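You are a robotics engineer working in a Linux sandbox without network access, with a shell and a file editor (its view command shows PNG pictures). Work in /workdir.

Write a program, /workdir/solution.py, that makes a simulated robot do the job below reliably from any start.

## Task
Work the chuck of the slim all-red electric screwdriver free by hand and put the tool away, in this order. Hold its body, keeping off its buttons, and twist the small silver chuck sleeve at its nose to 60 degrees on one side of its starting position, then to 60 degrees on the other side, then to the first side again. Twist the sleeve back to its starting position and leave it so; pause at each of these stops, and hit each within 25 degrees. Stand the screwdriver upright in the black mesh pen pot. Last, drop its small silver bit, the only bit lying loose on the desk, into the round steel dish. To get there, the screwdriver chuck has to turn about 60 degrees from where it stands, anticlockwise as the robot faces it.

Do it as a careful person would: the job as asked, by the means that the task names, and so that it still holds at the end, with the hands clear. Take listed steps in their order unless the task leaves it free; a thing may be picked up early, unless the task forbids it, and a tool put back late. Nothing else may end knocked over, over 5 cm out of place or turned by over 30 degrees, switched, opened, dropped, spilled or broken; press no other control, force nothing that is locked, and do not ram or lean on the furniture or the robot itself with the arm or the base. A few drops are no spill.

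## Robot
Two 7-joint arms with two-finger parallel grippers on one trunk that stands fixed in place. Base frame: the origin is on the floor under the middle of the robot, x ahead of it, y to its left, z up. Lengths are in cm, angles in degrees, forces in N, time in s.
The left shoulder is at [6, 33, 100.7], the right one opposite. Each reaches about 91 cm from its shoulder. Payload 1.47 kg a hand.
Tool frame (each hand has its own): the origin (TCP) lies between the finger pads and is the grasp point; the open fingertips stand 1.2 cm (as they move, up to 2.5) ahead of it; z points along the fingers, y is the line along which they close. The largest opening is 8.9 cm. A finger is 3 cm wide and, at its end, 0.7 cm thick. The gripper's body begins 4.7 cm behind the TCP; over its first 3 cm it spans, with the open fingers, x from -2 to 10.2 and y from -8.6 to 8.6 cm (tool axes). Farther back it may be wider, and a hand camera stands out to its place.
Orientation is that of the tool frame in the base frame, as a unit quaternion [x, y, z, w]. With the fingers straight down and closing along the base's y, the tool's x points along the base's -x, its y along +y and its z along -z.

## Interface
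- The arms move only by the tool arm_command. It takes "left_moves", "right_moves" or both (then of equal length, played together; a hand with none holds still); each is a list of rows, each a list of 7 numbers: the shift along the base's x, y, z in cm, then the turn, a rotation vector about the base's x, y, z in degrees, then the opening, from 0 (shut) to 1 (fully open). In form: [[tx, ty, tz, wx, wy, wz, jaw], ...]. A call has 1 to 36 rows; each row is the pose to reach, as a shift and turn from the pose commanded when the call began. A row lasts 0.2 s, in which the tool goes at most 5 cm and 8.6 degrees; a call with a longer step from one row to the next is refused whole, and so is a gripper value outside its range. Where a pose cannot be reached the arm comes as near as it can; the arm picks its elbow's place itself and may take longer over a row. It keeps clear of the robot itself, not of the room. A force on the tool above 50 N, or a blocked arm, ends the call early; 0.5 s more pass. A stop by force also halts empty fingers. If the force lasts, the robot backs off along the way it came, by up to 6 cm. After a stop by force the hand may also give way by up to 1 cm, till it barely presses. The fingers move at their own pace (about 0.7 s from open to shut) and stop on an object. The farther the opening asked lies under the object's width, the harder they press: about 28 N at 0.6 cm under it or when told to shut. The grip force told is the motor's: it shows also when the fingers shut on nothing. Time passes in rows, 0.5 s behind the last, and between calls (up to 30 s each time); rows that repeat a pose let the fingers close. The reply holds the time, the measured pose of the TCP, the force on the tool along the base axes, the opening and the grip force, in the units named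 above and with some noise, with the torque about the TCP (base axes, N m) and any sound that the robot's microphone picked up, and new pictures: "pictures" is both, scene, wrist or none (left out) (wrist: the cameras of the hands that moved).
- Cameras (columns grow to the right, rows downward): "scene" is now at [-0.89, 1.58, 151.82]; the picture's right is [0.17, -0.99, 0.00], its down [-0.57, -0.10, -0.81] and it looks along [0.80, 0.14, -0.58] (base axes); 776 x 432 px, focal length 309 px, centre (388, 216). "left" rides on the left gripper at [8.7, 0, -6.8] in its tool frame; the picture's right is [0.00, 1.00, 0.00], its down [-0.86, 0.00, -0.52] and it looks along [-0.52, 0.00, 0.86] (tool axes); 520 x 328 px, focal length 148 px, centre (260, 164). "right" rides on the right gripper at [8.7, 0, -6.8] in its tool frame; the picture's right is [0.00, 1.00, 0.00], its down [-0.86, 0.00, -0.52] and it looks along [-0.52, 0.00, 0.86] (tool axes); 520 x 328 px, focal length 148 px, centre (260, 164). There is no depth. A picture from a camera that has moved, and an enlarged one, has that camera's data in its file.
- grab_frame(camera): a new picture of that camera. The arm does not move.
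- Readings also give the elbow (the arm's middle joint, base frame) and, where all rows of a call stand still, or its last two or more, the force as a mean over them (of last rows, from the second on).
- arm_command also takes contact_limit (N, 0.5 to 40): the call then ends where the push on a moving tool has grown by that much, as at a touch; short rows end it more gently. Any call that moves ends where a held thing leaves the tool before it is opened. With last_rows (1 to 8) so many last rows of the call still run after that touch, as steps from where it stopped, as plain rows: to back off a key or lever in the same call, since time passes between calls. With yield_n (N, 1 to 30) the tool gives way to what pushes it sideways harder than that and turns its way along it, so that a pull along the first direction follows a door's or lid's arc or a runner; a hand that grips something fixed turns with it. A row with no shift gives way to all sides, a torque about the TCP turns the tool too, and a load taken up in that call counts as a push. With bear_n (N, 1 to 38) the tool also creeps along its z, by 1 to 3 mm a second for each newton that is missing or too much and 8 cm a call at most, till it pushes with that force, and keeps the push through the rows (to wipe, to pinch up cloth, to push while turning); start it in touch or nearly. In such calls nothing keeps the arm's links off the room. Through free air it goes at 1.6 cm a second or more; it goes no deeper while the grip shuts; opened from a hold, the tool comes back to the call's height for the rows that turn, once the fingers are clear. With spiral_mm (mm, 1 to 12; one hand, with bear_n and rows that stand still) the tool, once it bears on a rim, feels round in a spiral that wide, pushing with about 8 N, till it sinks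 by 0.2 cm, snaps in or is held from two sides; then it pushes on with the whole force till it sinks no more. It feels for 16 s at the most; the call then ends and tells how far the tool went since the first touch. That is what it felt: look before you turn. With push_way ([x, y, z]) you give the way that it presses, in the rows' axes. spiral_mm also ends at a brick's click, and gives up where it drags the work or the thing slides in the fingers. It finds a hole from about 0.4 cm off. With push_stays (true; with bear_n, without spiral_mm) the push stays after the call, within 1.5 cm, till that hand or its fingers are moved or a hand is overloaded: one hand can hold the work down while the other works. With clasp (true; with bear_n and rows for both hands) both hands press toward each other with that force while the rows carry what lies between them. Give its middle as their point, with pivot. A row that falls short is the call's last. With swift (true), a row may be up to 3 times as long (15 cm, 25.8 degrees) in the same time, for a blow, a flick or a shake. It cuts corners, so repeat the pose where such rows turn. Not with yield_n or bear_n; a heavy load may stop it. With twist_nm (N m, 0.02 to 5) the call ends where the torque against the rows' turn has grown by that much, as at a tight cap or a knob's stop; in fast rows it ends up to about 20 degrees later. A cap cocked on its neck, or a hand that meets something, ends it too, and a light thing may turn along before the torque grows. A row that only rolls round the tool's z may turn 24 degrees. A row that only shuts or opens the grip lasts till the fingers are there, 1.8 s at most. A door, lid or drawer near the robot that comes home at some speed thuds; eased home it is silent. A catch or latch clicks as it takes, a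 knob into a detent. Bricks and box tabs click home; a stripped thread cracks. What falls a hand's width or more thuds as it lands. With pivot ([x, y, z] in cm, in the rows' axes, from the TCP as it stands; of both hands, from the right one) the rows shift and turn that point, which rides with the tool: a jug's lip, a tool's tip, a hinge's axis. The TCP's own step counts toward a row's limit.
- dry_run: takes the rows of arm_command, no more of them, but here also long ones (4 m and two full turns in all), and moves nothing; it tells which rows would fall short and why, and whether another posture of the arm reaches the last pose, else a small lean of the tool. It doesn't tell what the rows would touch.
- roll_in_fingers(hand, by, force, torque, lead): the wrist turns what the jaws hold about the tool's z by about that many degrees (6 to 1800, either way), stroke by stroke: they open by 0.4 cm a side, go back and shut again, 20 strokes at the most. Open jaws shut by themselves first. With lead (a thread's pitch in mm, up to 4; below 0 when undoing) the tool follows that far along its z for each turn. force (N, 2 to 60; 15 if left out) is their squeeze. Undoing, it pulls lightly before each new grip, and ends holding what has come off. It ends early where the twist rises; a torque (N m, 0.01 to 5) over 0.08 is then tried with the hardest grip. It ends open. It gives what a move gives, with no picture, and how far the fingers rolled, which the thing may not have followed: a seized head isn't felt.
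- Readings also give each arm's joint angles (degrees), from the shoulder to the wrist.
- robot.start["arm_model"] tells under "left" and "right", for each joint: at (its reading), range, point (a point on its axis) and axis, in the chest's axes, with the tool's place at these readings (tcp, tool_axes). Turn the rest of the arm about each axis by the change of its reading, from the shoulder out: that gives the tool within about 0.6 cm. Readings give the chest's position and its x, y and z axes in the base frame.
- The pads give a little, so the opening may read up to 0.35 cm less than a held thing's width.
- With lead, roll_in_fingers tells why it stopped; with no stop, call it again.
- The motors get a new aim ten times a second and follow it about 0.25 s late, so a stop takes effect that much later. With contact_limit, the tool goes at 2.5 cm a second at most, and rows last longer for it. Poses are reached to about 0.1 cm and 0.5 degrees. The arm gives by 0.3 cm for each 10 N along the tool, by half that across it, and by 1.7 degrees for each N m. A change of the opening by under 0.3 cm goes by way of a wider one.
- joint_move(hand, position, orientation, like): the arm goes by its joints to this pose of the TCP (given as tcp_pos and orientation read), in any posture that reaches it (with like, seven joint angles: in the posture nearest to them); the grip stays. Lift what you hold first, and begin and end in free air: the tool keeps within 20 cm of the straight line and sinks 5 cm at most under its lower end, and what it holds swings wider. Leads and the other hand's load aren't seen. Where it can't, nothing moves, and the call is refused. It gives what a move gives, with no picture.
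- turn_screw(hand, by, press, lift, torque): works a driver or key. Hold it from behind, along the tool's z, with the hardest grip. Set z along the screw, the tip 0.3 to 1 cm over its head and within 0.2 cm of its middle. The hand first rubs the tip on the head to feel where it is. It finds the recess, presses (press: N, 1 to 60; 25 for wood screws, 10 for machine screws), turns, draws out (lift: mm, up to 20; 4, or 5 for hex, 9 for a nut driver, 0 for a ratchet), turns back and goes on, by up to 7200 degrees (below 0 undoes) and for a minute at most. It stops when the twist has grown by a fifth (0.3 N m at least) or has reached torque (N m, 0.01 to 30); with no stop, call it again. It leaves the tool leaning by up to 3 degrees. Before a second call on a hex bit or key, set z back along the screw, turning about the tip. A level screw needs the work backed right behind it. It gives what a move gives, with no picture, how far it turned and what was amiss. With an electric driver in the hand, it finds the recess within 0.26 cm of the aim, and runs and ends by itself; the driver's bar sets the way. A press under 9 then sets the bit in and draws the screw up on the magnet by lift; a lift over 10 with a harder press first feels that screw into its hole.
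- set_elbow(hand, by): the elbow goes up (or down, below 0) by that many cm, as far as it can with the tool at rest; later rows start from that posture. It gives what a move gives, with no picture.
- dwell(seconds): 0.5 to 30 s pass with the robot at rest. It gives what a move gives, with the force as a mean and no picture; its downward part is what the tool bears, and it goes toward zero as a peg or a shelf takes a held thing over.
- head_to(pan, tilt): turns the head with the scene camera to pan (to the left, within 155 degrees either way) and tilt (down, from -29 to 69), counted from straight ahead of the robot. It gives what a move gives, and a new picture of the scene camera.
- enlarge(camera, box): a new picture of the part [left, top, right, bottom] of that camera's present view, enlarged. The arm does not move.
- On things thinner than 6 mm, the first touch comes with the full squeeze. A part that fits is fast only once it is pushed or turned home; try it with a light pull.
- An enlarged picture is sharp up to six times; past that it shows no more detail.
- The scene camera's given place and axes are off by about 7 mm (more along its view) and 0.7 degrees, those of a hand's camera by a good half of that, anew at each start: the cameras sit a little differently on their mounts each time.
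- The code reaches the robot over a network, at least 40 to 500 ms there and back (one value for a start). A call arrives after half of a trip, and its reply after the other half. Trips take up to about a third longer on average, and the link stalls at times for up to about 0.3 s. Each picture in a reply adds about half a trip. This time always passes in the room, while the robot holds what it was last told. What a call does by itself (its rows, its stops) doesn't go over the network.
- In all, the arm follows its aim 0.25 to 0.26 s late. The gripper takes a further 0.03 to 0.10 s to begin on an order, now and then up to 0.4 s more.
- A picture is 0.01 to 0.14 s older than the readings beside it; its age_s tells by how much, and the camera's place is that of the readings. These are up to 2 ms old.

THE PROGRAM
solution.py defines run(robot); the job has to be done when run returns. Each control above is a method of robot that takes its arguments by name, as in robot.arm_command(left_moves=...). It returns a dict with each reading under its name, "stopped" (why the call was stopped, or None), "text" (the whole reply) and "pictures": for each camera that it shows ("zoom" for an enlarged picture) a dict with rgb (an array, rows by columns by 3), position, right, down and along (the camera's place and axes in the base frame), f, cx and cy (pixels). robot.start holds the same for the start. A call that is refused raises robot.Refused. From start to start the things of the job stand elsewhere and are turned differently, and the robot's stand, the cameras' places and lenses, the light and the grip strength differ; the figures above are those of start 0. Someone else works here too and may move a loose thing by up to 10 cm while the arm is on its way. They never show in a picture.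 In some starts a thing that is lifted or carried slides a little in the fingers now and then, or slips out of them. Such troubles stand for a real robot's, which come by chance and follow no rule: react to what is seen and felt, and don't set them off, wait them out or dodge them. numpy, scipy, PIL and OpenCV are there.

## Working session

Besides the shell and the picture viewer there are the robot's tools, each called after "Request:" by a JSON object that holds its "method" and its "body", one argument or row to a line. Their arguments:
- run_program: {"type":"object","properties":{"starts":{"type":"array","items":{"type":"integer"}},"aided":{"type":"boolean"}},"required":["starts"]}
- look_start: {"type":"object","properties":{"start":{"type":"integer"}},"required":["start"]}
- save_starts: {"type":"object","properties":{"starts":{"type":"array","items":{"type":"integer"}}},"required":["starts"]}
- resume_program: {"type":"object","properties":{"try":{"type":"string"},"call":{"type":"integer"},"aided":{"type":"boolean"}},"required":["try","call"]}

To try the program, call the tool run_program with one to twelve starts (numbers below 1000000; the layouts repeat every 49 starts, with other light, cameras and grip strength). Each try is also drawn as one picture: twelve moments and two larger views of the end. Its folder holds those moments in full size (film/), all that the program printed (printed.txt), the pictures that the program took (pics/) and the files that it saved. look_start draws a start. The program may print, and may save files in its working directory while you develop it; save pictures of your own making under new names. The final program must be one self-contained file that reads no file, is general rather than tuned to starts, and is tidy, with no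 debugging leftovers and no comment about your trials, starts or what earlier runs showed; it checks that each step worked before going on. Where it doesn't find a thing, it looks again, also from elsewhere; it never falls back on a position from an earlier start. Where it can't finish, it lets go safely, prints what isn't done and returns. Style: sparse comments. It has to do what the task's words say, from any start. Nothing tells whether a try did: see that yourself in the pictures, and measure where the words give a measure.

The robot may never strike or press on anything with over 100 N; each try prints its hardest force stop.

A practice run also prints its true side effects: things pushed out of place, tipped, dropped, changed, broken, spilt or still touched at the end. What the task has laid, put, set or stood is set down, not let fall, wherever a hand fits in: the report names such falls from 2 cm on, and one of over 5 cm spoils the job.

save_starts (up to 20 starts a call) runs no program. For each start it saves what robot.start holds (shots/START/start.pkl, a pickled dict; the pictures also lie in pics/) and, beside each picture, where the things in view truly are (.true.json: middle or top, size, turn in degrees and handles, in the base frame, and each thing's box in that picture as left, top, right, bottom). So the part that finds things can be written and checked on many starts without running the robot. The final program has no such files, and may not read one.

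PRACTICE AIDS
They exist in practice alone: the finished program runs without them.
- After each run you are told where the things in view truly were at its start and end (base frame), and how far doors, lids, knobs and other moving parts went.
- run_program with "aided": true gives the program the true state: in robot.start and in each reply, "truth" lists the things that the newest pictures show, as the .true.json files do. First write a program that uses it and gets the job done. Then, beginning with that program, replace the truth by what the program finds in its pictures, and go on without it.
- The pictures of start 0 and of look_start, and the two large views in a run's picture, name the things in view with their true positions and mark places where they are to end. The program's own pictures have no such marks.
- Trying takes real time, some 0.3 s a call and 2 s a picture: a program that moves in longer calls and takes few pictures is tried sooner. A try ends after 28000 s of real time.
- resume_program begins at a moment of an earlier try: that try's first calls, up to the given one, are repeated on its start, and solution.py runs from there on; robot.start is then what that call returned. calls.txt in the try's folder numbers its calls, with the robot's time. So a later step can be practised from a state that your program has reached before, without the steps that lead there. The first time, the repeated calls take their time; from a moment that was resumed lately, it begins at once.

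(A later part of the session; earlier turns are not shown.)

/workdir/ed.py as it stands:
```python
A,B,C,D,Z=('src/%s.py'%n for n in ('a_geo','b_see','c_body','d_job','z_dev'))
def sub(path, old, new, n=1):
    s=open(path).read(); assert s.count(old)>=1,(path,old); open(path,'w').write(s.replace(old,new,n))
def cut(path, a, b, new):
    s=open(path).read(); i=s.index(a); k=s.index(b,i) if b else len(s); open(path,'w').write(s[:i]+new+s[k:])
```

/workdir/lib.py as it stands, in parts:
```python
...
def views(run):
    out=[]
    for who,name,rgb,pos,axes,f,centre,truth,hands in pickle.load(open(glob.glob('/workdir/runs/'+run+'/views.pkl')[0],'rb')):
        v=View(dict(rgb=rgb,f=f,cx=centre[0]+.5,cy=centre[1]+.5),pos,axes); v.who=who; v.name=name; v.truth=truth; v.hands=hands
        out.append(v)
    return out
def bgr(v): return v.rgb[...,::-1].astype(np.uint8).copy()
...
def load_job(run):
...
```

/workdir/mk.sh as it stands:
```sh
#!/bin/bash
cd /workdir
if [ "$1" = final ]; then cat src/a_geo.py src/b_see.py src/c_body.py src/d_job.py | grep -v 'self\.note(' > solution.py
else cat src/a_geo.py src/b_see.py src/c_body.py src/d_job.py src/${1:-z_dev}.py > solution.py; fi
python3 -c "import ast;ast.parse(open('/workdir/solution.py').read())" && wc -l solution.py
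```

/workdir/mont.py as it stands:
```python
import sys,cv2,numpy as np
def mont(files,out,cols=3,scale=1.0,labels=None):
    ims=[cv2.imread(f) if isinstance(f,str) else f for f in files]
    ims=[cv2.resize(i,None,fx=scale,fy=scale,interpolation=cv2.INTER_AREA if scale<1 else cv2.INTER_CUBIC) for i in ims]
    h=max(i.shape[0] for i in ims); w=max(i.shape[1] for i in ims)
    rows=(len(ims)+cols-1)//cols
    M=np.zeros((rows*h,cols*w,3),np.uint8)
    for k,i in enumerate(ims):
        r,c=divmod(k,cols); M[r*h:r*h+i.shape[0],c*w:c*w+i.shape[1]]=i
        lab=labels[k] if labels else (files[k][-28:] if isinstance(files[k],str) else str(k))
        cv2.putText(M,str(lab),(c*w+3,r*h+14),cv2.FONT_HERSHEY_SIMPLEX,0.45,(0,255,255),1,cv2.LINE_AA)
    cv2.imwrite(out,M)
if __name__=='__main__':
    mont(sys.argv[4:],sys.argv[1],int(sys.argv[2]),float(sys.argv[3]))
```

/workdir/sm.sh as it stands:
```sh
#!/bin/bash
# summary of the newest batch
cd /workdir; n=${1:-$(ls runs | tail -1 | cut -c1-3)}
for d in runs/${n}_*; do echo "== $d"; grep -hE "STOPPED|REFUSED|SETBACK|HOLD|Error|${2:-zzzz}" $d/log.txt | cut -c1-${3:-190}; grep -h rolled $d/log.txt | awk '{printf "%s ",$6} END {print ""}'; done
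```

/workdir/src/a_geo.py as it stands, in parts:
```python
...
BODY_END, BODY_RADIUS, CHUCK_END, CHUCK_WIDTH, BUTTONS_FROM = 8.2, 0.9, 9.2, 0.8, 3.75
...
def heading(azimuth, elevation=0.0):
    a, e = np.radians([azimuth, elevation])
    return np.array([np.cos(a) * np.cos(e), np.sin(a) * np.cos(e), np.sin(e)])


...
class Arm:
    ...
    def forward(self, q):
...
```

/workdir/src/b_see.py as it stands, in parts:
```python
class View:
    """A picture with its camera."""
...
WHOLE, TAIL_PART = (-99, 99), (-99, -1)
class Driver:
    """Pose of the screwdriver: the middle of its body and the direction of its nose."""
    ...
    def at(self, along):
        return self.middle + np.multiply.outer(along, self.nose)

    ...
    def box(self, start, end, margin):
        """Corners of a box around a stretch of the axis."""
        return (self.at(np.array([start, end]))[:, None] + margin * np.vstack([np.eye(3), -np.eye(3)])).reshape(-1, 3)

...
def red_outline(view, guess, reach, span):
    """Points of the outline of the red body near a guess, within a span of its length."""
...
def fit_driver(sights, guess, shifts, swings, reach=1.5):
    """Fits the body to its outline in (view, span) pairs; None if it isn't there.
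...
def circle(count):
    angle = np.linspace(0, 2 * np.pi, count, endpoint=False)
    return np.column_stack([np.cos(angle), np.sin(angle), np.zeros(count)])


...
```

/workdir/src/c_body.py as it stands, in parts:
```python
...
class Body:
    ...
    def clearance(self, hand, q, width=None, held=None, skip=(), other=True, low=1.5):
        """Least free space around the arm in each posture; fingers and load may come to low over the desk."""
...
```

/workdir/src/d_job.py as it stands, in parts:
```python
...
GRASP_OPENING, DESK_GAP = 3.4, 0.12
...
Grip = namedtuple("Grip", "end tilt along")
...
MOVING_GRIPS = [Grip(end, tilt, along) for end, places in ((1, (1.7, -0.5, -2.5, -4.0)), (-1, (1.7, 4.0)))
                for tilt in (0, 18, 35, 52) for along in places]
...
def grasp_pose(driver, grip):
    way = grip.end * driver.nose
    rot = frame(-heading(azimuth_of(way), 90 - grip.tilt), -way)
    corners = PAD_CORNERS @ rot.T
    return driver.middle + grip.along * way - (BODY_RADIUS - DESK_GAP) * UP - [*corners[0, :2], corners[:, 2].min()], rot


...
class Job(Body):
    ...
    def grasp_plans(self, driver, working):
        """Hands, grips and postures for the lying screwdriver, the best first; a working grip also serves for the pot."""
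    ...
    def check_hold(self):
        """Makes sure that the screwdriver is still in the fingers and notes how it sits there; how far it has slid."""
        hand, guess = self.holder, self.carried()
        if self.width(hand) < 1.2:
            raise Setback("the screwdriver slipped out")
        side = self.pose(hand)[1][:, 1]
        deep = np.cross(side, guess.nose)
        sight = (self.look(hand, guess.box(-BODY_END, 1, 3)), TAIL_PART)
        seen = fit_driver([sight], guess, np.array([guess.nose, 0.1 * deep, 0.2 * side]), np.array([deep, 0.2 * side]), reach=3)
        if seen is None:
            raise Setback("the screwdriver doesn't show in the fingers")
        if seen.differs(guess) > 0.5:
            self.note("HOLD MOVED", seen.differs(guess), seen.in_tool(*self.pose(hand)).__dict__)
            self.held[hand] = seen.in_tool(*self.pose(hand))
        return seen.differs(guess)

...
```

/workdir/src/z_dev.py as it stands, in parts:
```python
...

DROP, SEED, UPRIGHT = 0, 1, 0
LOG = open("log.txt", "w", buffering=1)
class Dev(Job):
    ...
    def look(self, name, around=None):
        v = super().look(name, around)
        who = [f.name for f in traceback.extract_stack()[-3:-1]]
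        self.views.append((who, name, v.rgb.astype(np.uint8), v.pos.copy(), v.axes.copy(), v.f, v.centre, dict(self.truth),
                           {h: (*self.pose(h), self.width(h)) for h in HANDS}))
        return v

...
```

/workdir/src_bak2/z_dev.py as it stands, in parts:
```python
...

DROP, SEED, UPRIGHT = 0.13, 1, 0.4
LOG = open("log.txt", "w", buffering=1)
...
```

```bash
cd /workdir && cat > /tmp/v.py <<'EOF'
exec(open('/workdir/lib.py').read())
import os
keep=[]
for d in sorted(glob.glob('runs/0[123]*')):
    if d<'runs/017' or not os.path.exists(d+'/views.pkl') or 'DROP' in open(d+'/log.txt').read(): continue
    try: vs=views(d[5:])
    except Exception as e: print(d,e); continue
    for v in vs:
        if 'check_hold' in v.who[-1] and 'red electric screwdriver' in v.truth:
            t=v.truth['red electric screwdriver']; pos,rot,w=v.hands[v.name]
            keep.append((d[5:],v.who[0],v.rgb.astype(np.uint8),v.pos,v.axes,v.f,v.centre,t,pos,rot,w))
    del vs
pickle.dump(keep,open('hold_cache.pkl','wb')); print(len(keep))
last=None
for r,who,rgb,p,a,f,c,t,pos,rot,w in keep:
    nose=heading(t['yaw'],t['tilt']); n=nose@rot
    if n[0]>0: n=-n
    m=(np.array(t['centre'])-pos)@rot
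    ang=np.degrees(np.arctan2(-n[2],-n[0]))
    if last is not None and last[0]==r and who not in('close_on_driver','pick_standing') and (np.linalg.norm(m-last[1])>0.25 or abs(ang-last[2])>2.5): print(r,who,last[1],round(last[2],1),'->',m,round(ang,1), 'nose z',round(nose[2],2))
    last=(r,m,ang)
EOF
python3 /tmp/v.py; grep "HOLD MOVED" $(grep -L DROP runs/*/log.txt) | cut -c1-170
```

```text
159
020_start8 check_hold [ 0.32 -0.02  2.77] 34.9 -> [1.8  0.06 3.65] 27.1 nose z 0.99
021_start14 check_hold [ 0.34 -0.04  2.81] 34.9 -> [ 0.3  -0.02  2.81] 43.8 nose z 0.83
021_start14 check_hold [ 0.3  -0.02  2.81] 43.8 -> [ 0.36 -0.07  2.78] 32.8 nose z 1.0
021_start16 check_hold [ 0.37 -0.03  2.83] 35.0 -> [ 0.29 -0.06  2.77] -54.8 nose z 1.0
021_start16 check_hold [ 0.29 -0.06  2.77] -54.8 -> [0.41 0.05 2.91] 35.0 nose z 1.0
021_start27 check_hold [0.34 0.   2.82] 35.0 -> [0.31 0.01 2.83] 32.1 nose z 1.0
025_start25 check_hold [0.36 0.04 2.71] 35.0 -> [ 0.26 -0.04  2.93] 35.3 nose z 1.0
025_start25 check_hold [ 0.26 -0.04  2.93] 35.3 -> [ 0.96 -0.06  3.38] 35.4 nose z 1.0
025_start25 check_hold [ 0.96 -0.06  3.38] 35.4 -> [ 1.01 -0.01  3.34] 31.4 nose z 1.0
025_start26 check_hold [0.34 0.05 2.83] 34.6 -> [0.43 0.05 2.75] 40.8 nose z 0.98
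025_start26 check_hold [0.43 0.05 2.75] 40.8 -> [ 0.42 -0.05  2.77] 34.3 nose z 1.0
025_start30 check_hold [ 0.12 -0.01  2.75] 34.5 -> [ 0.5  -0.05  3.02] 34.5 nose z 1.0
026_start26 check_hold [0.28 0.05 2.73] 36.0 -> [0.22 0.03 2.69] 40.8 nose z 0.97
026_start26 check_hold [0.22 0.03 2.69] 40.8 -> [ 0.26 -0.02  2.74] 34.9 nose z 1.0
028_start20 check_hold [0.37 0.02 2.75] 35.1 -> [ 0.22 -0.05  2.99] 35.1 nose z 1.0
028_start20 check_hold [ 0.22 -0.05  2.99] 35.1 -> [0.53 0.06 2.91] 35.2 nose z 1.0
030_start46 check_hold [0.34 0.02 2.82] 33.3 -> [0.35 0.01 2.85] 18.7 nose z 0.99
030_start46 check_hold [0.35 0.01 2.85] 18.7 -> [0.26 0.01 2.72] 26.5 nose z 1.0
031_start45 check_hold [ 0.19 -0.03  2.68] 34.8 -> [0.21 0.   2.69] 28.9 nose z 1.0
031_start46 check_hold [0.31 0.01 2.75] 33.2 -> [ 0.26 -0.01  2.81] 20.5 nose z 0.99
runs/017_start19/log.txt:78 t=112 HOLD MOVED 0.54 {'middle': array([0.37, 0.01, 2.83]), 'nose': array([-0.86, -0.01, -0.52])}
runs/018_start24/log.txt:94 t=119 HOLD MOVED 0.56 {'middle': array([ 0.26, -0.01,  2.84]), 'nose': array([-0.85,  0.  , -0.53])}
runs/018_start33/log.txt:86 t=114 HOLD MOVED 0.56 {'middle': array([0.13, 0.  , 2.56]), 'nose': array([-0.85, -0.  , -0.52])}
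runs/020_start8/log.txt:88 t=138 HOLD MOVED 2.26 {'middle': array([1.98, 0.02, 3.97]), 'nose': array([-0.89,  0.  , -0.46])}
runs/025_start25/log.txt:84 t=136 HOLD MOVED 0.7 {'middle': array([ 0.92, -0.01,  3.37]), 'nose': array([-0.83,  0.  , -0.55])}
runs/025_start30/log.txt:102 t=136 HOLD MOVED 0.51 {'middle': array([0.64, 0.03, 3.15]), 'nose': array([-0.83, -0.01, -0.56])}
runs/030_start46/log.txt:87 t=117 HOLD MOVED 1.26 {'middle': array([ 0.01, -0.03,  2.44]), 'nose': array([-0.89, -0.01, -0.45])}
runs/030_start46/log.txt:91 t=120 HOLD MOVED 0.63 {'middle': array([ 0.24, -0.02,  2.57]), 'nose': array([-0.86, -0.01, -0.51])}
runs/030_start46/log.txt:95 t=122 HOLD MOVED 0.76 {'middle': array([ 0.  , -0.02,  2.45]), 'nose': array([-0.9 , -0.01, -0.43])}
runs/031_start45/log.txt:88 t=109 HOLD MOVED 0.51 {'middle': array([ 0.17, -0.03,  2.72]), 'nose': array([-0.85,  0.01, -0.52])}
runs/031_start46/log.txt:88 t=115 HOLD MOVED 1.07 {'middle': array([ 0.02, -0.02,  2.51]), 'nose': array([-0.89, -0.01, -0.47])}
```

```bash
cd /workdir && cat > /tmp/v.py <<'EOF'
exec(open('/workdir/lib.py').read())
keep=pickle.load(open('hold_cache.pkl','rb')); ims=[];lab=[]
for i,(r,who,rgb,p,a,f,c,t,pos,rot,w) in enumerate(keep):
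    if r in('031_start46','031_start45') and who!='close_on_driver':
        v=View(dict(rgb=rgb,f=f,cx=c[0]+.5,cy=c[1]+.5),p,a)
        g=Driver(t['centre'],rot@[-0.819,0,-0.574])
        im=bgr(v); 
        for u in red_outline(v,g,3,TAIL_PART): cv2.circle(im,tuple(np.round(u).astype(int)),1,(0,255,0),-1)
        ims.append(im); lab.append('%s %d'%(r,i))
mont(ims[:9],'m.png',3,1.0,lab)
EOF
python3 /tmp/v.py
```

```text
(no output)
```

View /workdir/m.png

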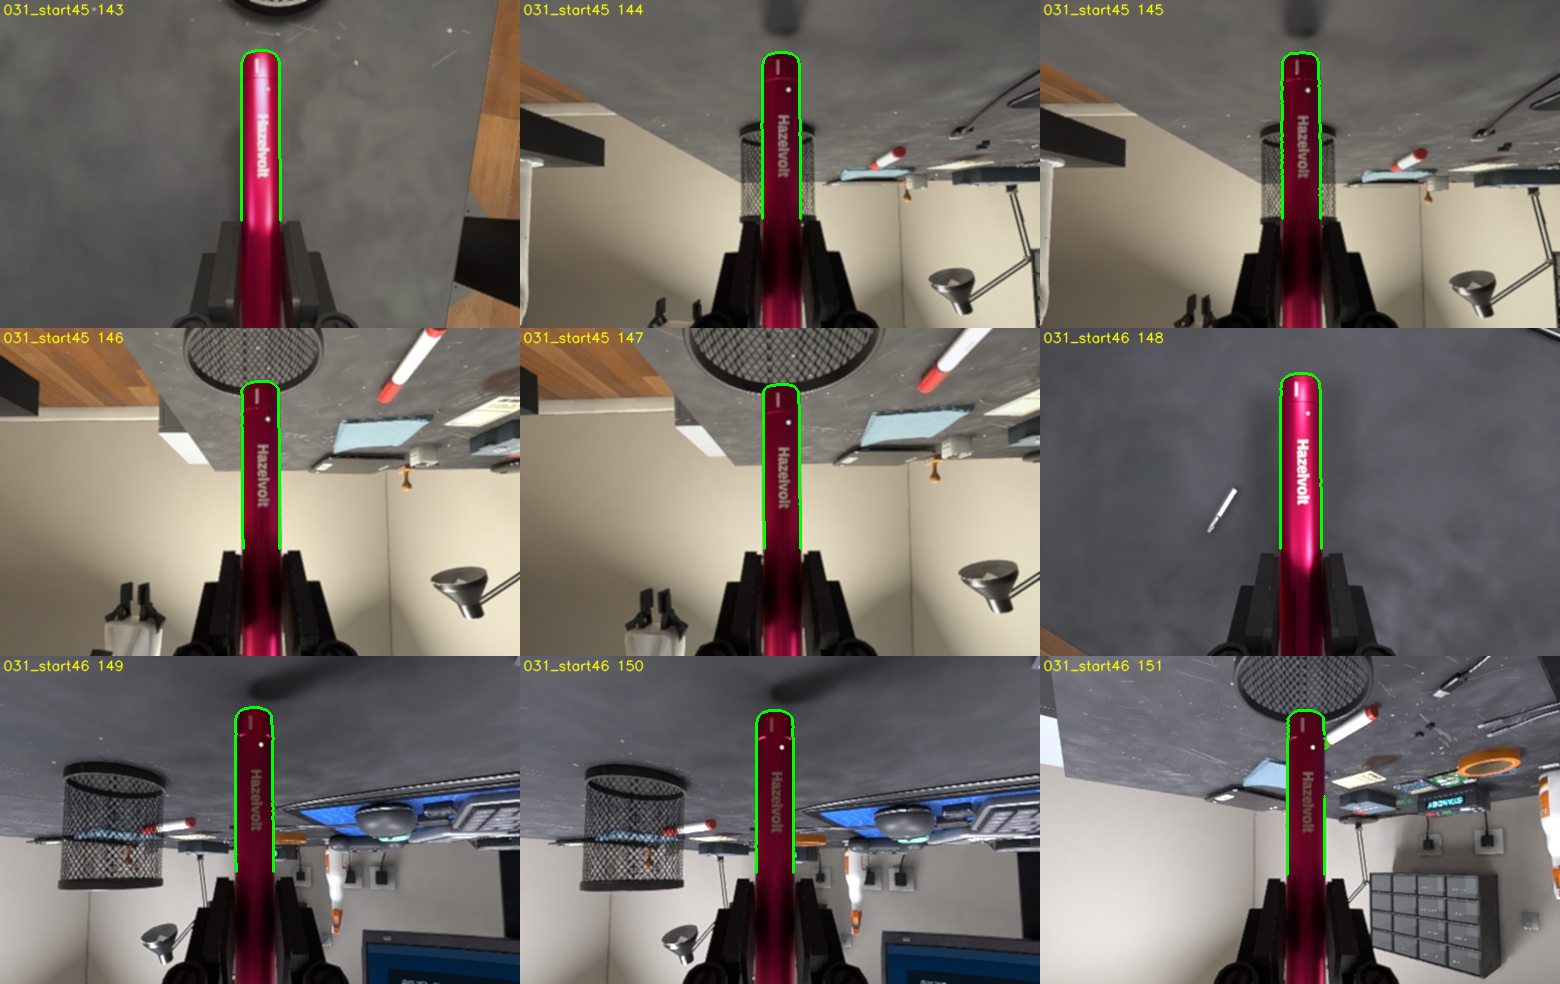

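```bash
cd /workdir && cat > /tmp/v.py <<'EOF'
exec(open('/workdir/lib.py').read())
keep=pickle.load(open('hold_cache.pkl','rb')); res={}
for i,(r,who,rgb,p,a,f,c,t,pos,rot,w) in enumerate(keep):
    v=View(dict(rgb=rgb,f=f,cx=c[0]+.5,cy=c[1]+.5),p,a)
    m=(np.array(t['centre'])-pos)@rot
    if np.linalg.norm(m)>6: continue
    n=heading(t['yaw'],t['tilt'])@rot
    if who=='close_on_driver': nose=n*np.sign(-n[0])*[1,0,1]
    g=Driver(t['centre'],rot@nose); side=rot[:,1]; deep=np.cross(side,g.nose)
    for off in (0,2.5):
        g2=Driver(g.at(off),g.nose)
        s=fit_driver([(v,TAIL_PART)],g2,np.array([g.nose,0.1*deep,0.2*side]),np.array([0.05*deep,0.2*side]),reach=3)
        s2=fit_driver([(v,TAIL_PART)],g2,np.array([g.nose,0.2*side]),np.array([0.2*side]),reach=3)
        for k,x in (('soft',s),('hard',s2)):
            res.setdefault((k,off),[]).append([np.nan]*3 if x is None else [(x.middle-g.middle)@g.nose,(x.middle-g.middle)@deep,np.degrees(x.nose@deep)])
for k,x in res.items():
    x=np.array(x); print(k,len(x),'none',np.isnan(x[:,0]).sum(),'mean',np.nanmean(x,0),'sd',np.nanstd(x,0),'max',np.nanmax(abs(x),0))
EOF
python3 /tmp/v.py
```

```text
Traceback (most recent call last):
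  File "/tmp/v.py", line 9, in <module>
    g=Driver(t['centre'],rot@nose); side=rot[:,1]; deep=np.cross(side,g.nose)
                             ^^^^
NameError: name 'nose' is not defined. Did you mean: 'None'?
```

```bash
cd /workdir && sed -i "s/    if who=='close_on_driver': nose=.*/    nose=np.array([-0.819,0,-0.574])\n    if abs(n@nose)<0.97: continue/" /tmp/v.py && python3 /tmp/v.py
```

```text
('soft', 0) 156 none 0 mean [-0.11  0.02  0.7 ] sd [0.09 0.01 1.41] max [0.31 0.05 9.49]
('hard', 0) 156 none 0 mean [-0.15  0.   -0.  ] sd [0.11 0.   0.  ] max [0.91 0.   0.  ]
('soft', 2.5) 156 none 0 mean [-0.21  0.01 -0.81] sd [0.25 0.02 2.99] max [ 1.62  0.06 14.91]
('hard', 2.5) 156 none 0 mean [-0.14  0.    0.  ] sd [0.11 0.   0.  ] max [0.93 0.   0.  ]
```

```bash
cd /workdir && cat > /tmp/e6.py <<'EOF'
exec(open('ed.py').read())
sub(D, '''        deep = np.cross(side, guess.nose)
        sight = (self.look(hand, guess.box(-BODY_END, 1, 3)), TAIL_PART)
        seen = fit_driver([sight], guess, np.array([guess.nose, 0.1 * deep, 0.2 * side]), np.array([deep, 0.2 * side]), reach=3)
        if seen is None:
''', '''        sights = [(self.look(hand, guess.box(-BODY_END, 1, 3)), TAIL_PART)]
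        # One picture tells little about a swing in depth, so that is allowed only if nothing else fits.
        for swings in ([0.2 * side], [0.2 * side, np.cross(side, guess.nose)]):
            seen = fit_driver(sights, guess, np.array([guess.nose, 0.2 * side]), np.array(swings), reach=3)
            if seen is not None:
                break
        else:
''')
sub(Z, 'DROP, SEED, UPRIGHT = 0, 1, 0', 'DROP, SEED, UPRIGHT = 0.13, 1, 0.4')
EOF
python3 /tmp/e6.py; ./mk.sh
```

```text
1774 solution.py
```

Request:
{"method": "run_program", "body": {
  "starts": [26,34,36,38,45,3],
  "aided": true
}}

```text
start 26: the program ran to its end; ended at 762 s after 532 calls; force stops 0; side effects: screwdriver on the floor; picture: runs/032_start26/film.png
truly, at the start (base frame, cm): red electric screwdriver middle [53.6, -8.0, 75.9], turned -120.0 degrees; pen pot top [53.0, -23.8, 75.4], turned -59.0 degrees; dish top [54.9, 32.3, 76.4], turned -3.0 degrees; pen pot middle [53.0, -23.8, 79.9], turned -59.0 degrees; steel parts dish middle [54.9, 32.3, 77.1], turned -3.0 degrees
truly, at the end (base frame, cm): pen pot top [52.9, -23.7, 75.4], turned -59.0 degrees
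truly, parts that move: screwdriver chuck turns from 0 (shut) to 360 (open) degrees: 0 at the start, -60.1 to 59.8 on the way, -29.4 at the end; screwdriver tighten button slides from 0 (shut) to 1 (open) mm: -0 at the start, -0 to -0 on the way, -0 at the end; screwdriver loosen button slides from 0 (shut) to 1 (open) mm: -0 at the start, -0 to -0 on the way, -0 at the end; keyboard second shift key slides from 0 (shut) to 3 (open) mm: -0 at the start, -0 to -0 on the way, -0 at the end; keyboard enter key slides from 0 (shut) to 3 (open) mm: -0 at the start, -0 to -0 on the way, -0 at the end; mouse menu button slides from 0 (shut) to 1 (open) mm: -0 at the start, -0 to -0 on the way, -0 at the end; keyboard right arrow key slides from 0 (shut) to 3 (open) mm: -0 at the start, -0 to -0 on the way, -0 at the end; keyboard page down key slides from 0 (shut) to 3 (open) mm: -0 at the start, -0 to -0 on the way, -0 at the end
Setback: test drop.
Setback: the screwdriver slipped out.
Setback: the screwdriver was not found.
Setback: the screwdriver was not found.
Setback: the screwdriver was not found.
Not done: stand the screwdriver in the pot, drop the bit into the dish.

start 34: the program ran to its end; ended at 357 s after 353 calls; force stops 0; side effects: none; picture: runs/032_start34/film.png
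truly, at the start (base frame, cm): red electric screwdriver middle [68.8, 3.8, 75.9], turned -152.0 degrees; pen pot top [59.9, -30.9, 75.4], turned 130.0 degrees; dish top [65.0, 42.1, 76.4], turned 13.0 degrees; steel parts dish middle [65.0, 42.1, 77.1], turned 13.0 degrees; pen pot middle [59.9, -30.9, 79.9], turned 130.0 degrees; drive adapter cable middle [80.7, 33.3, 75.5]
truly, at the end (base frame, cm): red electric screwdriver middle [65.2, -30.6, 76.0], turned -40.0 degrees; screwdriver chuck middle [71.9, -36.2, 76.1], turned to 41.7 degrees (shut 0.0, open 360.0); pen pot top [61.1, -34.8, 75.4], turned 133.0 degrees; dish top [65.0, 42.1, 76.4], turned 13.0 degrees
truly, parts that move: screwdriver chuck turns from 0 (shut) to 360 (open) degrees: 0 at the start, -59 to 62.3 on the way, 41.7 at the end; screwdriver tighten button slides from 0 (shut) to 1 (open) mm: -0 at the start, -0 to -0 on the way, -0 at the end; screwdriver loosen button slides from 0 (shut) to 1 (open) mm: -0 at the start, -0 to -0 on the way, -0 at the end; keyboard second shift key slides from 0 (shut) to 3 (open) mm: -0 at the start, -0 to -0 on the way, -0 at the end; keyboard enter key slides from 0 (shut) to 3 (open) mm: -0 at the start, -0 to -0 on the way, -0 at the end; keyboard backslash key slides from 0 (shut) to 3 (open) mm: -0 at the start, -0 to -0 on the way, -0 at the end; keyboard backspace key slides from 0 (shut) to 3 (open) mm: -0 at the start, -0 to -0 on the way, -0 at the end; keyboard right arrow key slides from 0 (shut) to 3 (open) mm: -0 at the start, -0 to -0 on the way, -0 at the end
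Setback: test drop.
Setback: the right arm was stopped (right hand): the held thing left the tool; the commanded pose is now the measured one.
Setback: the pot is no longer under the hand.
Setback: the screwdriver is out of reach.
Setback: the screwdriver is out of reach.
Setback: the screwdriver is out of reach.
Not done: stand the screwdriver in the pot, drop the bit into the dish.

start 36: the program ran to its end; ended at 270 s after 218 calls; force stops 0; side effects: none; picture: runs/032_start36/film.png
truly, at the start (base frame, cm): red electric screwdriver middle [66.7, -0.3, 75.9], turned 171.0 degrees; pen pot top [71.9, -20.3, 75.4], turned 21.0 degrees; dish top [64.0, 31.2, 76.4], turned -2.0 degrees; pen pot middle [71.9, -20.3, 79.9], turned 21.0 degrees; steel parts dish middle [64.0, 31.2, 77.1], turned -2.0 degrees
truly, at the end (base frame, cm): red electric screwdriver middle [73.1, -21.4, 83.6], turned -39.0 degrees; screwdriver chuck middle [74.4, -22.5, 92.2], turned to -0.1 degrees (shut 0.0, open 360.0); pen pot top [71.1, -20.0, 75.4], turned 24.0 degrees; fitted cross bit middle [64.1, 31.1, 76.6], turned -90.0 degrees; dish top [64.0, 31.2, 76.4], turned -2.0 degrees
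truly, parts that move: screwdriver chuck turns from 0 (shut) to 360 (open) degrees: 0 at the start, -60.3 to 60.3 on the way, -0.1 at the end; screwdriver tighten button slides from 0 (shut) to 1 (open) mm: -0 at the start, -0 to -0 on the way, -0 at the end; screwdriver loosen button slides from 0 (shut) to 1 (open) mm: -0 at the start, -0 to -0 on the way, -0 at the end; keyboard enter key slides from 0 (shut) to 3 (open) mm: -0 at the start, -0 to -0 on the way, -0 at the end; mouse menu button slides from 0 (shut) to 1 (open) mm: -0 at the start, -0 to -0 on the way, -0 at the end; mouse wheel turns from 0 (shut) to 360 (open) degrees: 0 at the start, 0 to 0 on the way, 0 at the end; mouse main button slides from 0 (shut) to 1 (open) mm: -0 at the start, -0 to -0 on the way, -0 at the end; keyboard right arrow key slides from 0 (shut) to 3 (open) mm: -0 at the start, -0 to -0 on the way, -0 at the end
Setback: test drop.
The chuck is worked free, the screwdriver stands in the pot and the bit lies in the dish.

start 38: the program ran to its end; ended at 615 s after 457 calls; force stops 0; side effects: screwdriver on the floor; picture: runs/032_start38/film.png
truly, at the start (base frame, cm): red electric screwdriver middle [58.0, -9.7, 75.9], turned 176.0 degrees; pen pot top [53.4, -25.1, 75.4], turned 147.0 degrees; dish top [59.6, 44.4, 76.4], turned -91.0 degrees; pen pot middle [53.4, -25.1, 79.9], turned 147.0 degrees; steel parts dish middle [59.6, 44.4, 77.1], turned -91.0 degrees
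truly, at the end (base frame, cm): red electric screwdriver middle [27.0, -46.2, 1.0], turned 154.0 degrees; pen pot top [53.5, -25.2, 75.4], turned 147.0 degrees; fitted cross bit middle [56.6, 10.0, 75.2], turned -90.0 degrees
truly, parts that move: screwdriver chuck turns from 0 (shut) to 360 (open) degrees: 0 at the start, -110.8 to 60.3 on the way, -110.8 at the end; screwdriver tighten button slides from 0 (shut) to 1 (open) mm: -0 at the start, -0 to -0 on the way, -0 at the end; screwdriver loosen button slides from 0 (shut) to 1 (open) mm: -0 at the start, -0 to 0.7 on the way, 0.6 at the end; mouse main button slides from 0 (shut) to 1 (open) mm: -0 at the start, -0 to -0 on the way, -0 at the end; keyboard second shift key slides from 0 (shut) to 3 (open) mm: -0 at the start, -0 to -0 on the way, -0 at the end; keyboard enter key slides from 0 (shut) to 3 (open) mm: -0 at the start, -0 to -0 on the way, -0 at the end; keyboard backslash key slides from 0 (shut) to 3 (open) mm: -0 at the start, -0 to -0 on the way, -0 at the end; mouse menu button slides from 0 (shut) to 1 (open) mm: -0 at the start, -0 to -0 on the way, -0 at the end
Setback: test drop.
Setback: the screwdriver slipped out.
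Setback: the screwdriver was not found.
Setback: the screwdriver was not found.
Setback: the screwdriver was not found.
Not done: stand the screwdriver in the pot, drop the bit into the dish.

start 45: the program ran to its end; ended at 181 s after 142 calls; force stops 0; side effects: none; picture: runs/032_start45/film.png
truly, at the start (base frame, cm): red electric screwdriver middle [52.6, 0.5, 75.9], turned 102.0 degrees; pen pot top [54.9, -16.3, 75.4], turned 125.0 degrees; dish top [54.4, 28.6, 76.4], turned 54.0 degrees; steel parts dish middle [54.4, 28.6, 77.1], turned 54.0 degrees; pen pot middle [54.9, -16.3, 79.9], turned 125.0 degrees; drive adapter cable middle [70.7, 33.3, 75.5]
truly, at the end (base frame, cm): red electric screwdriver middle [54.7, -16.8, 83.6], turned 33.0 degrees; fitted cross bit middle [53.9, 28.5, 76.6], turned -62.0 degrees; dish top [54.4, 28.6, 76.4], turned 54.0 degrees
truly, parts that move: screwdriver chuck turns from 0 (shut) to 360 (open) degrees: 0 at the start, -59.9 to 60 on the way, 0 at the end; keyboard space key slides from 0 (shut) to 3 (open) mm: -0 at the start, -0 to -0 on the way, -0 at the end; keyboard second alt key slides from 0 (shut) to 3 (open) mm: -0 at the start, -0 to -0 on the way, -0 at the end; keyboard alt key slides from 0 (shut) to 3 (open) mm: -0 at the start, -0 to -0 on the way, -0 at the end; keyboard second control key slides from 0 (shut) to 3 (open) mm: -0 at the start, -0 to -0 on the way, -0 at the end; keyboard sys key slides from 0 (shut) to 3 (open) mm: -0 at the start, -0 to -0 on the way, -0 at the end; keyboard control key slides from 0 (shut) to 3 (open) mm: -0 at the start, -0 to -0 on the way, -0 at the end; keyboard second shift key slides from 0 (shut) to 3 (open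) mm: -0 at the start, -0 to -0 on the way, -0 at the end
The chuck is worked free, the screwdriver stands in the pot and the bit lies in the dish.

start 3: the program ran to its end; ended at 291 s after 218 calls; force stops 0; side effects: none; picture: runs/032_start3/film.png
truly, at the start (base frame, cm): red electric screwdriver middle [54.1, -3.9, 75.9], turned -101.0 degrees; pen pot top [73.3, -12.3, 75.4], turned 7.0 degrees; dish top [66.4, 31.5, 76.4], turned -41.0 degrees; pen pot middle [73.3, -12.3, 79.9], turned 7.0 degrees; steel parts dish middle [66.4, 31.5, 77.1], turned -41.0 degrees
truly, at the end (base frame, cm): red electric screwdriver middle [73.6, -10.8, 82.9], turned 61.0 degrees; pen pot top [72.9, -12.0, 75.4], turned 9.0 degrees; fitted cross bit middle [66.2, 31.3, 76.6], turned -61.0 degrees; dish top [66.4, 31.5, 76.4], turned -41.0 degrees
truly, parts that move: screwdriver chuck turns from 0 (shut) to 360 (open) degrees: 0 at the start, -59.8 to 60.2 on the way, 0.3 at the end; screwdriver tighten button slides from 0 (shut) to 1 (open) mm: -0 at the start, -0 to -0 on the way, -0 at the end; screwdriver loosen button slides from 0 (shut) to 1 (open) mm: -0 at the start, -0 to -0 on the way, -0 at the end; keyboard second shift key slides from 0 (shut) to 3 (open) mm: -0 at the start, -0 to -0 on the way, -0 at the end; keyboard right arrow key slides from 0 (shut) to 3 (open) mm: -0 at the start, -0 to -0 on the way, -0 at the end; keyboard down arrow key slides from 0 (shut) to 3 (open) mm: -0 at the start, -0 to -0 on the way, -0 at the end; mouse menu button slides from 0 (shut) to 1 (open) mm: -0 at the start, -0 to -0 on the way, -0 at the end; keyboard page down key slides from 0 (shut) to 3 (open) mm: -0 at the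 start, -0 to -0 on the way, -0 at the end
Setback: test drop.
The chuck is worked free, the screwdriver stands in the pot and the bit lies in the dish.
```

```bash
cd /workdir && ./sm.sh 032 'TRUTH|DROP|lay|standing|in pot|END|lowered' 190
```

```text
== runs/032_start26
44 t=52 REFUSED joint_move it found no way there; nothing moved [  10.2   11.    16.7  133.5   77.5   15.1 -109.1] [ 16.23  16.45  10.42 121.48 102.7   24.5   20.37] [57.92 -3.1  89.02]
84 t=123 DROP driver [58.97 -1.68 88.96] ['<genexpr>', 'carry', '<genexpr>', 'swing']
84 t=127 SETBACK test drop [('left', 2.97, array([ 29.97,  55.01, 107.69])), ('right', 0.92, array([58.95, -1.43, 89.52]))]
87 t=129 TRUTH ('red elect', [59.1, -2.2, 83.0], 107, -73.0) ('fitted cr', [56.6, 20.0, 75.2], 90, -90.0)
98 t=148 in pot right [ 53.13 -23.52  75.02] False
107 t=157 in pot right [ 53.23 -23.64  75.02] False
116 t=167 in pot right [ 52.81 -23.85  75.02] False
163 t=220 DROP driver [ 56.41 -28.09  98.25] ['attempt', 'work_screwdriver', 'stand_in_pot', 'line']
164 t=229 SETBACK the screwdriver slipped out [('left', 3.33, array([ 30.02,  55.04, 107.7 ])), ('right', 0.0, array([ 53.71, -24.47,  96.06]))]
167 t=230 TRUTH ('red elect', [39.7, 42.5, 1.0], 135, 140.0) ('fitted cr', [56.6, 20.0, 75.2], 90, -90.0)
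176 t=246 in pot right [ 53.06 -23.41  75.01] False
185 t=256 in pot right [ 53.1  -23.68  75.01] False
194 t=266 in pot right [ 52.94 -23.62  75.01] False
286 t=406 SETBACK the screwdriver was not found [('left', 3.33, array([ 29.99,  55.  , 107.67])), ('right', 3.42, array([ 30.01, -55.01, 107.67]))]
288 t=408 TRUTH ('red elect', [39.7, 42.5, 1.0], 135, 140.0) ('fitted cr', [56.6, 20.0, 75.2], 90, -90.0)
295 t=415 in pot right [ 53.13 -23.43  75.01] False
303 t=424 in pot right [ 53.11 -23.72  75.01] False
311 t=433 in pot right [ 52.8  -23.76  75.01] False
401 t=574 SETBACK the screwdriver was not found [('left', 3.33, array([ 29.92,  55.02, 107.7 ])), ('right', 3.42, array([ 29.97, -55.01, 107.7 ]))]
403 t=576 TRUTH ('red elect', [39.7, 42.5, 1.0], 135, 140.0) ('fitted cr', [56.6, 20.0, 75.2], 90, -90.0)
410 t=584 in pot right [ 53.15 -23.59  75.01] False
418 t=594 in pot right [ 53.16 -23.63  75.01] False
426 t=604 in pot right [ 52.74 -23.61  75.01] False
515 t=746 SETBACK the screwdriver was not found [('left', 3.33, array([ 30.1 ,  55.01, 107.7 ])), ('right', 3.42, array([ 29.87, -55.02, 107.72]))]
517 t=748 TRUTH ('red elect', [39.7, 42.5, 1.0], 135, 140.0) ('fitted cr', [56.6, 20.0, 75.2], 90, -90.0)
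524 t=757 END ('red elect', [39.7, 42.5, 1.0], 135) ('pen pot', [52.9, -23.7, 79.9], 0) ('fitted cr', [56.6, 20.0, 75.2], 90) ('steel par', [54.9, 32.3, 77.1], 0)
59.8 -60.0 59.6 -0.0 
== runs/032_start3
84 t=119 DROP driver [70.05 -7.61 97.97] ['<genexpr>', 'carry', '<genexpr>', 'swing']
84 t=124 SETBACK test drop [('left', 3.03, array([ 30.08,  54.92, 107.71])), ('right', 0.0, array([70.03, -7.72, 97.97]))]
87 t=125 TRUTH ('red elect', [70.4, -5.3, 83.2], 90, -150.0) ('fitted cr', [61.6, 10.0, 75.2], 90, -90.0)
98 t=144 in pot right [ 73.21 -12.    75.  ] False
109 t=157 in pot right [ 73.6  -12.35  75.  ] False
120 t=170 in pot right [ 73.12 -12.27  75.  ] False
136 t=188 standing [69.27 -6.34 83.2 ] right
142 t=189 standing [70.51 -5.4  83.2 ]
144 t=195 standing [70.41 -5.29 83.2 ]
161 t=210 DROP driver [ 72.57 -11.53  96.06] ['attempt', 'work_screwdriver', 'stand_in_pot', 'line']
163 t=223 lowered True [ 0.01  0.02 -0.56] [-0.8 -1.5  1.4]
173 t=237 in pot right [ 73.1  -11.72  75.  ] True
211 t=287 END ('red elect', [73.6, -10.8, 82.9], 88) ('pen pot', [72.9, -12.0, 79.9], 0) ('fitted cr', [66.2, 31.3, 76.6], 90) ('steel par', [66.4, 31.5, 77.1], 0)
59.7 -59.7 60.0 0.6 
== runs/032_start34
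51 t=52 DROP driver [59.2   1.19 89.06] ['go_to_station', 'carry', '<genexpr>', 'swing']
51 t=56 SETBACK test drop [('left', 8.88, array([ 29.98,  55.02, 107.71])), ('right', 0.01, array([59.24,  1.27, 89.  ]))]
54 t=58 TRUTH ('red elect', [62.6, -7.0, 76.0], 45, -83.0) ('fitted cr', [61.6, 10.0, 75.2], 90, -90.0)
135 t=165 STOPPED joint_move stopped (right hand): the held thing left the tool; the commanded pose is now the measured one
135 t=165 SETBACK the right arm was stopped (right hand): the held thing left the tool; the commanded pose is now the measured one [('left', 3.01, array([ 29.98,  54.93, 108.03])), ('right',
138 t=166 TRUTH ('red elect', [64.2, -23.2, 83.2], 90, -27.0) ('fitted cr', [61.6, 10.0, 75.2], 90, -90.0)
148 t=182 in pot right [ 60.2  -30.63  75.  ] False
157 t=190 in pot right [ 60.11 -30.79  75.  ] False
166 t=198 in pot right [ 59.83 -30.84  75.  ] False
182 t=213 standing [ 59.59 -23.23  83.2 ] right
188 t=214 standing [ 61.94 -22.86  83.2 ]
190 t=219 standing [ 64.08 -23.06  83.2 ]
210 t=233 DROP driver [ 59.74 -24.86  98.28] ['attempt', 'work_screwdriver', 'stand_in_pot', 'line']
212 t=239 HOLD MOVED 2.7 {'middle': array([ 2.29, -0.49,  4.18]), 'nose': array([-0.81,  0.11, -0.57])}
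213 t=239 SETBACK the pot is no longer under the hand [('left', 3.36, array([ 29.97,  55.02, 107.67])), ('right', 1.77, array([ 59.76, -29.6 ,  95.95]))]
216 t=241 TRUTH ('red elect', [59.2, -25.8, 88.9], 90, -43.0) ('fitted cr', [61.6, 10.0, 75.2], 90, -90.0)
226 t=255 in pot right [ 61.36 -34.59  75.  ] False
235 t=262 in pot right [ 61.2 -34.7  75. ] False
244 t=270 in pot right [ 61.07 -34.86  75.  ] False
257 t=276 SETBACK the screwdriver is out of reach [('left', 3.36, array([ 29.99,  55.  , 107.71])), ('right', 3.39, array([ 30.01, -54.96, 107.72]))]
259 t=281 TRUTH ('red elect', [65.2, -30.6, 76.0], 90, -40.0) ('fitted cr', [61.6, 10.0, 75.2], 90, -90.0)
266 t=287 in pot right [ 61.21 -34.71  75.  ] False
275 t=295 in pot right [ 61.09 -34.88  75.  ] False
284 t=303 in pot right [ 61.09 -34.8   75.  ] False
297 t=309 SETBACK the screwdriver is out of reach [('left', 3.4, array([ 30.  ,  55.  , 107.71])), ('right', 3.39, array([ 30.04, -54.97, 107.7 ]))]
299 t=313 TRUTH ('red elect', [65.2, -30.6, 76.0], 90, -40.0) ('fitted cr', [61.6, 10.0, 75.2], 90, -90.0)
306 t=320 in pot right [ 61.19 -34.69  75.  ] False
315 t=328 in pot right [ 61.06 -34.69  75.  ] False
324 t=337 in pot right [ 61.21 -34.76  75.  ] False
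337 t=343 SETBACK the screwdriver is out of reach [('left', 3.35, array([ 29.99,  55.  , 107.71])), ('right', 3.39, array([ 30.01, -54.99, 107.71]))]
339 t=347 TRUTH ('red elect', [65.2, -30.6, 76.0], 90, -40.0) ('fitted cr', [61.6, 10.0, 75.2], 90, -90.0)
346 t=353 END ('red elect', [65.2, -30.6, 76.0], 90) ('pen pot', [61.1, -34.8, 79.9], 0) ('fitted cr', [61.6, 10.0, 75.2], 90) ('steel par', [65.0, 42.1, 77.1], 0)
60.3 -59.0 62.3 2.6 
== runs/032_start36
84 t=119 DROP driver [ 63.24 -15.91  97.91] ['<genexpr>', 'carry', '<genexpr>', 'swing']
84 t=123 SETBACK test drop [('left', 0.0, array([ 63.14, -15.9 ,  97.98])), ('right', 2.99, array([ 30.05, -55.01, 107.61]))]
87 t=125 TRUTH ('red elect', [65.4, -16.2, 83.2], 90, 37.0) ('fitted cr', [61.6, 20.0, 75.2], 90, -90.0)
99 t=142 in pot right [ 71.87 -20.03  74.99] False
110 t=152 in pot right [ 72.14 -20.25  74.99] False
121 t=162 in pot right [ 72.06 -20.18  74.99] False
135 t=175 standing [ 66.27 -16.58  83.19] right
141 t=176 standing [ 65.33 -16.25  83.19]
143 t=182 standing [ 65.22 -16.18  83.19]
161 t=194 DROP driver [ 70.75 -19.58  96.05] ['attempt', 'work_screwdriver', 'stand_in_pot', 'line']
163 t=207 lowered True [-0.04  0.03 -0.48] [-0.2 -0.5 -0.1]
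173 t=221 in pot right [ 71.46 -19.88  74.99] True
211 t=267 END ('red elect', [73.1, -21.4, 83.6], 79) ('pen pot', [71.1, -20.0, 79.9], 0) ('fitted cr', [64.1, 31.1, 76.6], 90) ('steel par', [64.0, 31.2, 77.1], 0)
60.3 -60.2 60.0 -0.1 
== runs/032_start38
81 t=118 DROP driver [ 54.25 -11.12  88.97] ['<genexpr>', 'carry', '<genexpr>', 'swing']
81 t=122 SETBACK test drop [('left', 3.0, array([ 29.98,  55.  , 107.72])), ('right', 1.83, array([ 54.27, -11.11,  88.96]))]
84 t=123 TRUTH ('red elect', [56.3, -12.8, 83.2], 90, 52.0) ('fitted cr', [56.6, 10.0, 75.2], 90, -90.0)
87 t=127 HOLD MOVED 3.11 {'middle': array([3.02, 0.1 , 4.66]), 'nose': array([-0.82, -0.01, -0.57])}
95 t=133 HOLD MOVED 0.96 {'middle': array([3.8 , 0.06, 5.2 ]), 'nose': array([-0.82, -0.  , -0.57])}
97 t=133 DROP driver [ 51.43 -19.99 101.62] ['attempt', 'work_screwdriver', 'stand_in_pot', 'line']
98 t=139 SETBACK the screwdriver slipped out [('left', 3.0, array([ 29.98,  54.99, 107.72])), ('right', 0.01, array([ 52.97, -24.03, 100.11]))]
101 t=141 TRUTH ('red elect', [27.0, -46.2, 1.0], 90, 154.0) ('fitted cr', [56.6, 10.0, 75.2], 90, -90.0)
111 t=155 in pot right [ 53.53 -25.29  75.  ] False
120 t=163 in pot right [ 53.63 -25.45  75.  ] False
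129 t=172 in pot right [ 53.51 -25.31  75.  ] False
217 t=298 SETBACK the screwdriver was not found [('left', 3.0, array([ 30.04,  54.92, 107.73])), ('right', 3.42, array([ 29.93, -55.01, 107.69]))]
219 t=299 TRUTH ('red elect', [27.0, -46.2, 1.0], 90, 154.0) ('fitted cr', [56.6, 10.0, 75.2], 90, -90.0)
226 t=306 in pot right [ 53.51 -25.24  75.  ] False
234 t=314 in pot right [ 53.59 -25.45  75.  ] False
242 t=323 in pot right [ 53.27 -25.33  75.  ] False
329 t=452 SETBACK the screwdriver was not found [('left', 3.0, array([ 29.97,  54.98, 107.73])), ('right', 3.42, array([ 29.98, -55.02, 107.68]))]
331 t=453 TRUTH ('red elect', [27.0, -46.2, 1.0], 90, 154.0) ('fitted cr', [56.6, 10.0, 75.2], 90, -90.0)
338 t=459 in pot right [ 53.7  -25.02  75.  ] False
346 t=467 in pot right [ 53.27 -25.39  75.  ] False
354 t=475 in pot right [ 53.47 -25.42  75.  ] False
441 t=601 SETBACK the screwdriver was not found [('left', 3.0, array([ 29.97,  54.98, 107.66])), ('right', 3.42, array([ 30.02, -55.06, 107.69]))]
443 t=603 TRUTH ('red elect', [27.0, -46.2, 1.0], 90, 154.0) ('fitted cr', [56.6, 10.0, 75.2], 90, -90.0)
450 t=611 END ('red elect', [27.0, -46.2, 1.0], 90) ('pen pot', [53.5, -25.2, 79.9], 0) ('fitted cr', [56.6, 10.0, 75.2], 90) ('steel par', [59.6, 44.4, 77.1], 0)
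59.7 -60.2 60.2 -0.0 
== runs/032_start45
97 t=119 lowered True [ 0.01  0.01 -0.12] [ 0.5  0.3 -0.7]
105 t=132 in pot right [ 55.06 -15.99  74.98] True
141 t=177 END ('red elect', [54.7, -16.8, 83.6], 90) ('pen pot', [54.8, -16.1, 79.9], 0) ('fitted cr', [53.9, 28.5, 76.6], 90) ('steel par', [54.4, 28.6, 77.1], 0)
60.0 -59.9 59.4 0.1 
```

```bash
cd /workdir && for d in $(grep -L DROP runs/0[123]*/log.txt); do grep -h -A1 -E "SETBACK.*(slipped|left the tool)" $d | grep -E "SETBACK|TRUTH" | sed -E 's/SETBACK.*\[\(.left/ (left/; s/array//g' | cut -c1-150 | sed "s|^|${d:5:11} |"; done | grep -v TRUTH | head -50; ls -d runs/0[123]* | while read d; do grep -L DROP $d/log.txt 2>/dev/null; done | xargs grep -l "lowered" | wc -l
cat > /tmp/v.py <<'EOF'
exec(open('/workdir/lib.py').read())
j=load_job('032_start34'); j.chance=np.random.default_rng(0); j.unrest=0
d=Driver([65.2,-30.6,75.9],heading(-40))
print(j.obstacles.keys(), j.grasp_plans(d,False)[:1])
for extra in ([Grip(-1,t,a) for t in (0,18,35,52) for a in (5.5,6.5,7.5)],):
    for g in extra:
        MOVING_GRIPS[:]=[g]; p=j.grasp_plans(d,False); print(g,[(round(c,1),h) for c,h,_,_ in p[:3]])
EOF
python3 /tmp/v.py
```

```text
017_start33 157 t=184 SETBACK the left arm was stopped: stopped (left hand): the held thing left the tool; the commanded pose is now the measured one
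018_start24 134 t=163  (left', 0.03, ([59.36, 30.37, 84.6 ])), ('right', 2.53, ([ 30.09, -54.76, 107.79]))]
021_start16 43 t=49  (left', 0.01, ([49.73, -5.64, 88.52])), ('right', 8.88, ([ 30.01, -55.04, 107.71]))]
021_start16 116 t=146  (left', 0.0, ([ 63.84, -18.47,  99.13])), ('right', 3.01, ([ 30.12, -54.92, 107.69]))]
021_start16 148 t=185  (left', 3.41, ([ 29.98,  55.02, 107.7 ])), ('right', 0.01, ([ 48.92, -24.21,  81.02]))]
021_start16 153 t=189  (left', 3.41, ([ 29.98,  55.02, 107.7 ])), ('right', 0.01, ([ 48.94, -24.2 ,  81.01]))]
021_start16 183 t=223  (left', 3.41, ([ 30.  ,  55.01, 107.7 ])), ('right', 0.33, ([ 49.13, -24.16,  80.99]))]
021_start16 188 t=227  (left', 3.41, ([ 30.  ,  55.01, 107.71])), ('right', 0.0, ([ 49.14, -24.15,  80.98]))]
025_start25 126 t=197  (left', 2.21, ([62.58, 35.91, 86.03])), ('right', 2.97, ([ 29.95, -55.01, 107.62]))]
031_start44 37 t=36  (left', 0.0, ([66.08, -4.1 , 81.05])), ('right', 8.88, ([ 30.04, -54.99, 107.74]))]
031_start48 40 t=52  (left', 8.87, ([ 29.98,  54.97, 107.67])), ('right', 0.0, ([58.08, -5.75, 80.99]))]
031_start48 161 t=233  (left', 2.31, ([60.08, 39.19, 84.67])), ('right', 2.59, ([ 29.95, -55.01, 107.76]))]
50
dict_keys(['pot', 'dish']) [(np.float64(3.0567966794286363), 'right', Grip(end=1, tilt=18, along=1.7), array([  -3.03,   49.55,    1.02,   73.77,   10.7 ,   71.38, -147.01]))]
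Grip(end=-1, tilt=0, along=5.5) []
Grip(end=-1, tilt=0, along=6.5) []
Grip(end=-1, tilt=0, along=7.5) []
Grip(end=-1, tilt=18, along=5.5) []
Grip(end=-1, tilt=18, along=6.5) []
Grip(end=-1, tilt=18, along=7.5) []
Grip(end=-1, tilt=35, along=5.5) []
Grip(end=-1, tilt=35, along=6.5) []
Grip(end=-1, tilt=35, along=7.5) [(np.float64(12.4), 'right'), (np.float64(12.6), 'left'), (np.float64(12.7), 'left')]
Grip(end=-1, tilt=52, along=5.5) [(np.float64(13.1), 'right'), (np.float64(13.5), 'right'), (np.float64(13.5), 'left')]
Grip(end=-1, tilt=52, along=6.5) [(np.float64(9.9), 'right'), (np.float64(10.3), 'right'), (np.float64(10.3), 'left')]
Grip(end=-1, tilt=52, along=7.5) [(np.float64(8.3), 'right'), (np.float64(8.6), 'left'), (np.float64(8.6), 'left')]
```

```bash
cd /workdir && cat > /tmp/v.py <<'EOF'
exec(open('/workdir/lib.py').read())
j=load_job('032_start34'); j.chance=np.random.default_rng(0); j.unrest=0
d=Driver([65.2,-30.6,75.9],heading(-40))
print(j.obstacles, j.desk)
for c,h,g,q in j.grasp_plans(d,False)[:8]:
    print(round(c,1),h,g,q, j.clearance(h,q,GRASP_OPENING,other=False,low=-1.5), j.arms[h].forward(q)[0], grasp_pose(d,g)[0])
EOF
python3 /tmp/v.py; sed -n '/t=270/,/t=281/p' runs/032_start34/log.txt | cut -c1-200
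```

```text
{'pot': (array([ 56.19, -34.3 ,  75.  ]), 4.3, 9.8), 'dish': (array([61.52, 38.93, 75.  ]), 7.7, 4.2)} 74.99836978777503
3.1 right Grip(end=1, tilt=18, along=1.7) [  -3.03   49.55    1.02   73.77   10.7    71.38 -147.01] [1.8] [[ 66.   -31.27  77.94]] [ 66.   -31.27  77.94]
5.8 right Grip(end=1, tilt=35, along=-0.5) [  -6.9    65.81    3.08   46.87   16.57   96.65 -147.31] [1.62] [[ 64.97 -30.4   78.01]] [ 64.97 -30.4   78.01]
243 t=270 see pot right [-0.03 -0.06]
244 t=270 in pot right [ 61.07 -34.86  75.  ] False
257 t=276 see_driver scene mid [-4.53  0.05 -0.1 ]
257 t=276 SETBACK the screwdriver is out of reach [('left', 3.36, array([ 29.99,  55.  , 107.71])), ('right', 3.39, array([ 30.01, -54.96, 107.72]))]
259 t=281 TRUTH ('red elect', [65.2, -30.6, 76.0], 90, -40.0) ('fitted cr', [61.6, 10.0, 75.2], 90, -90.0)
```

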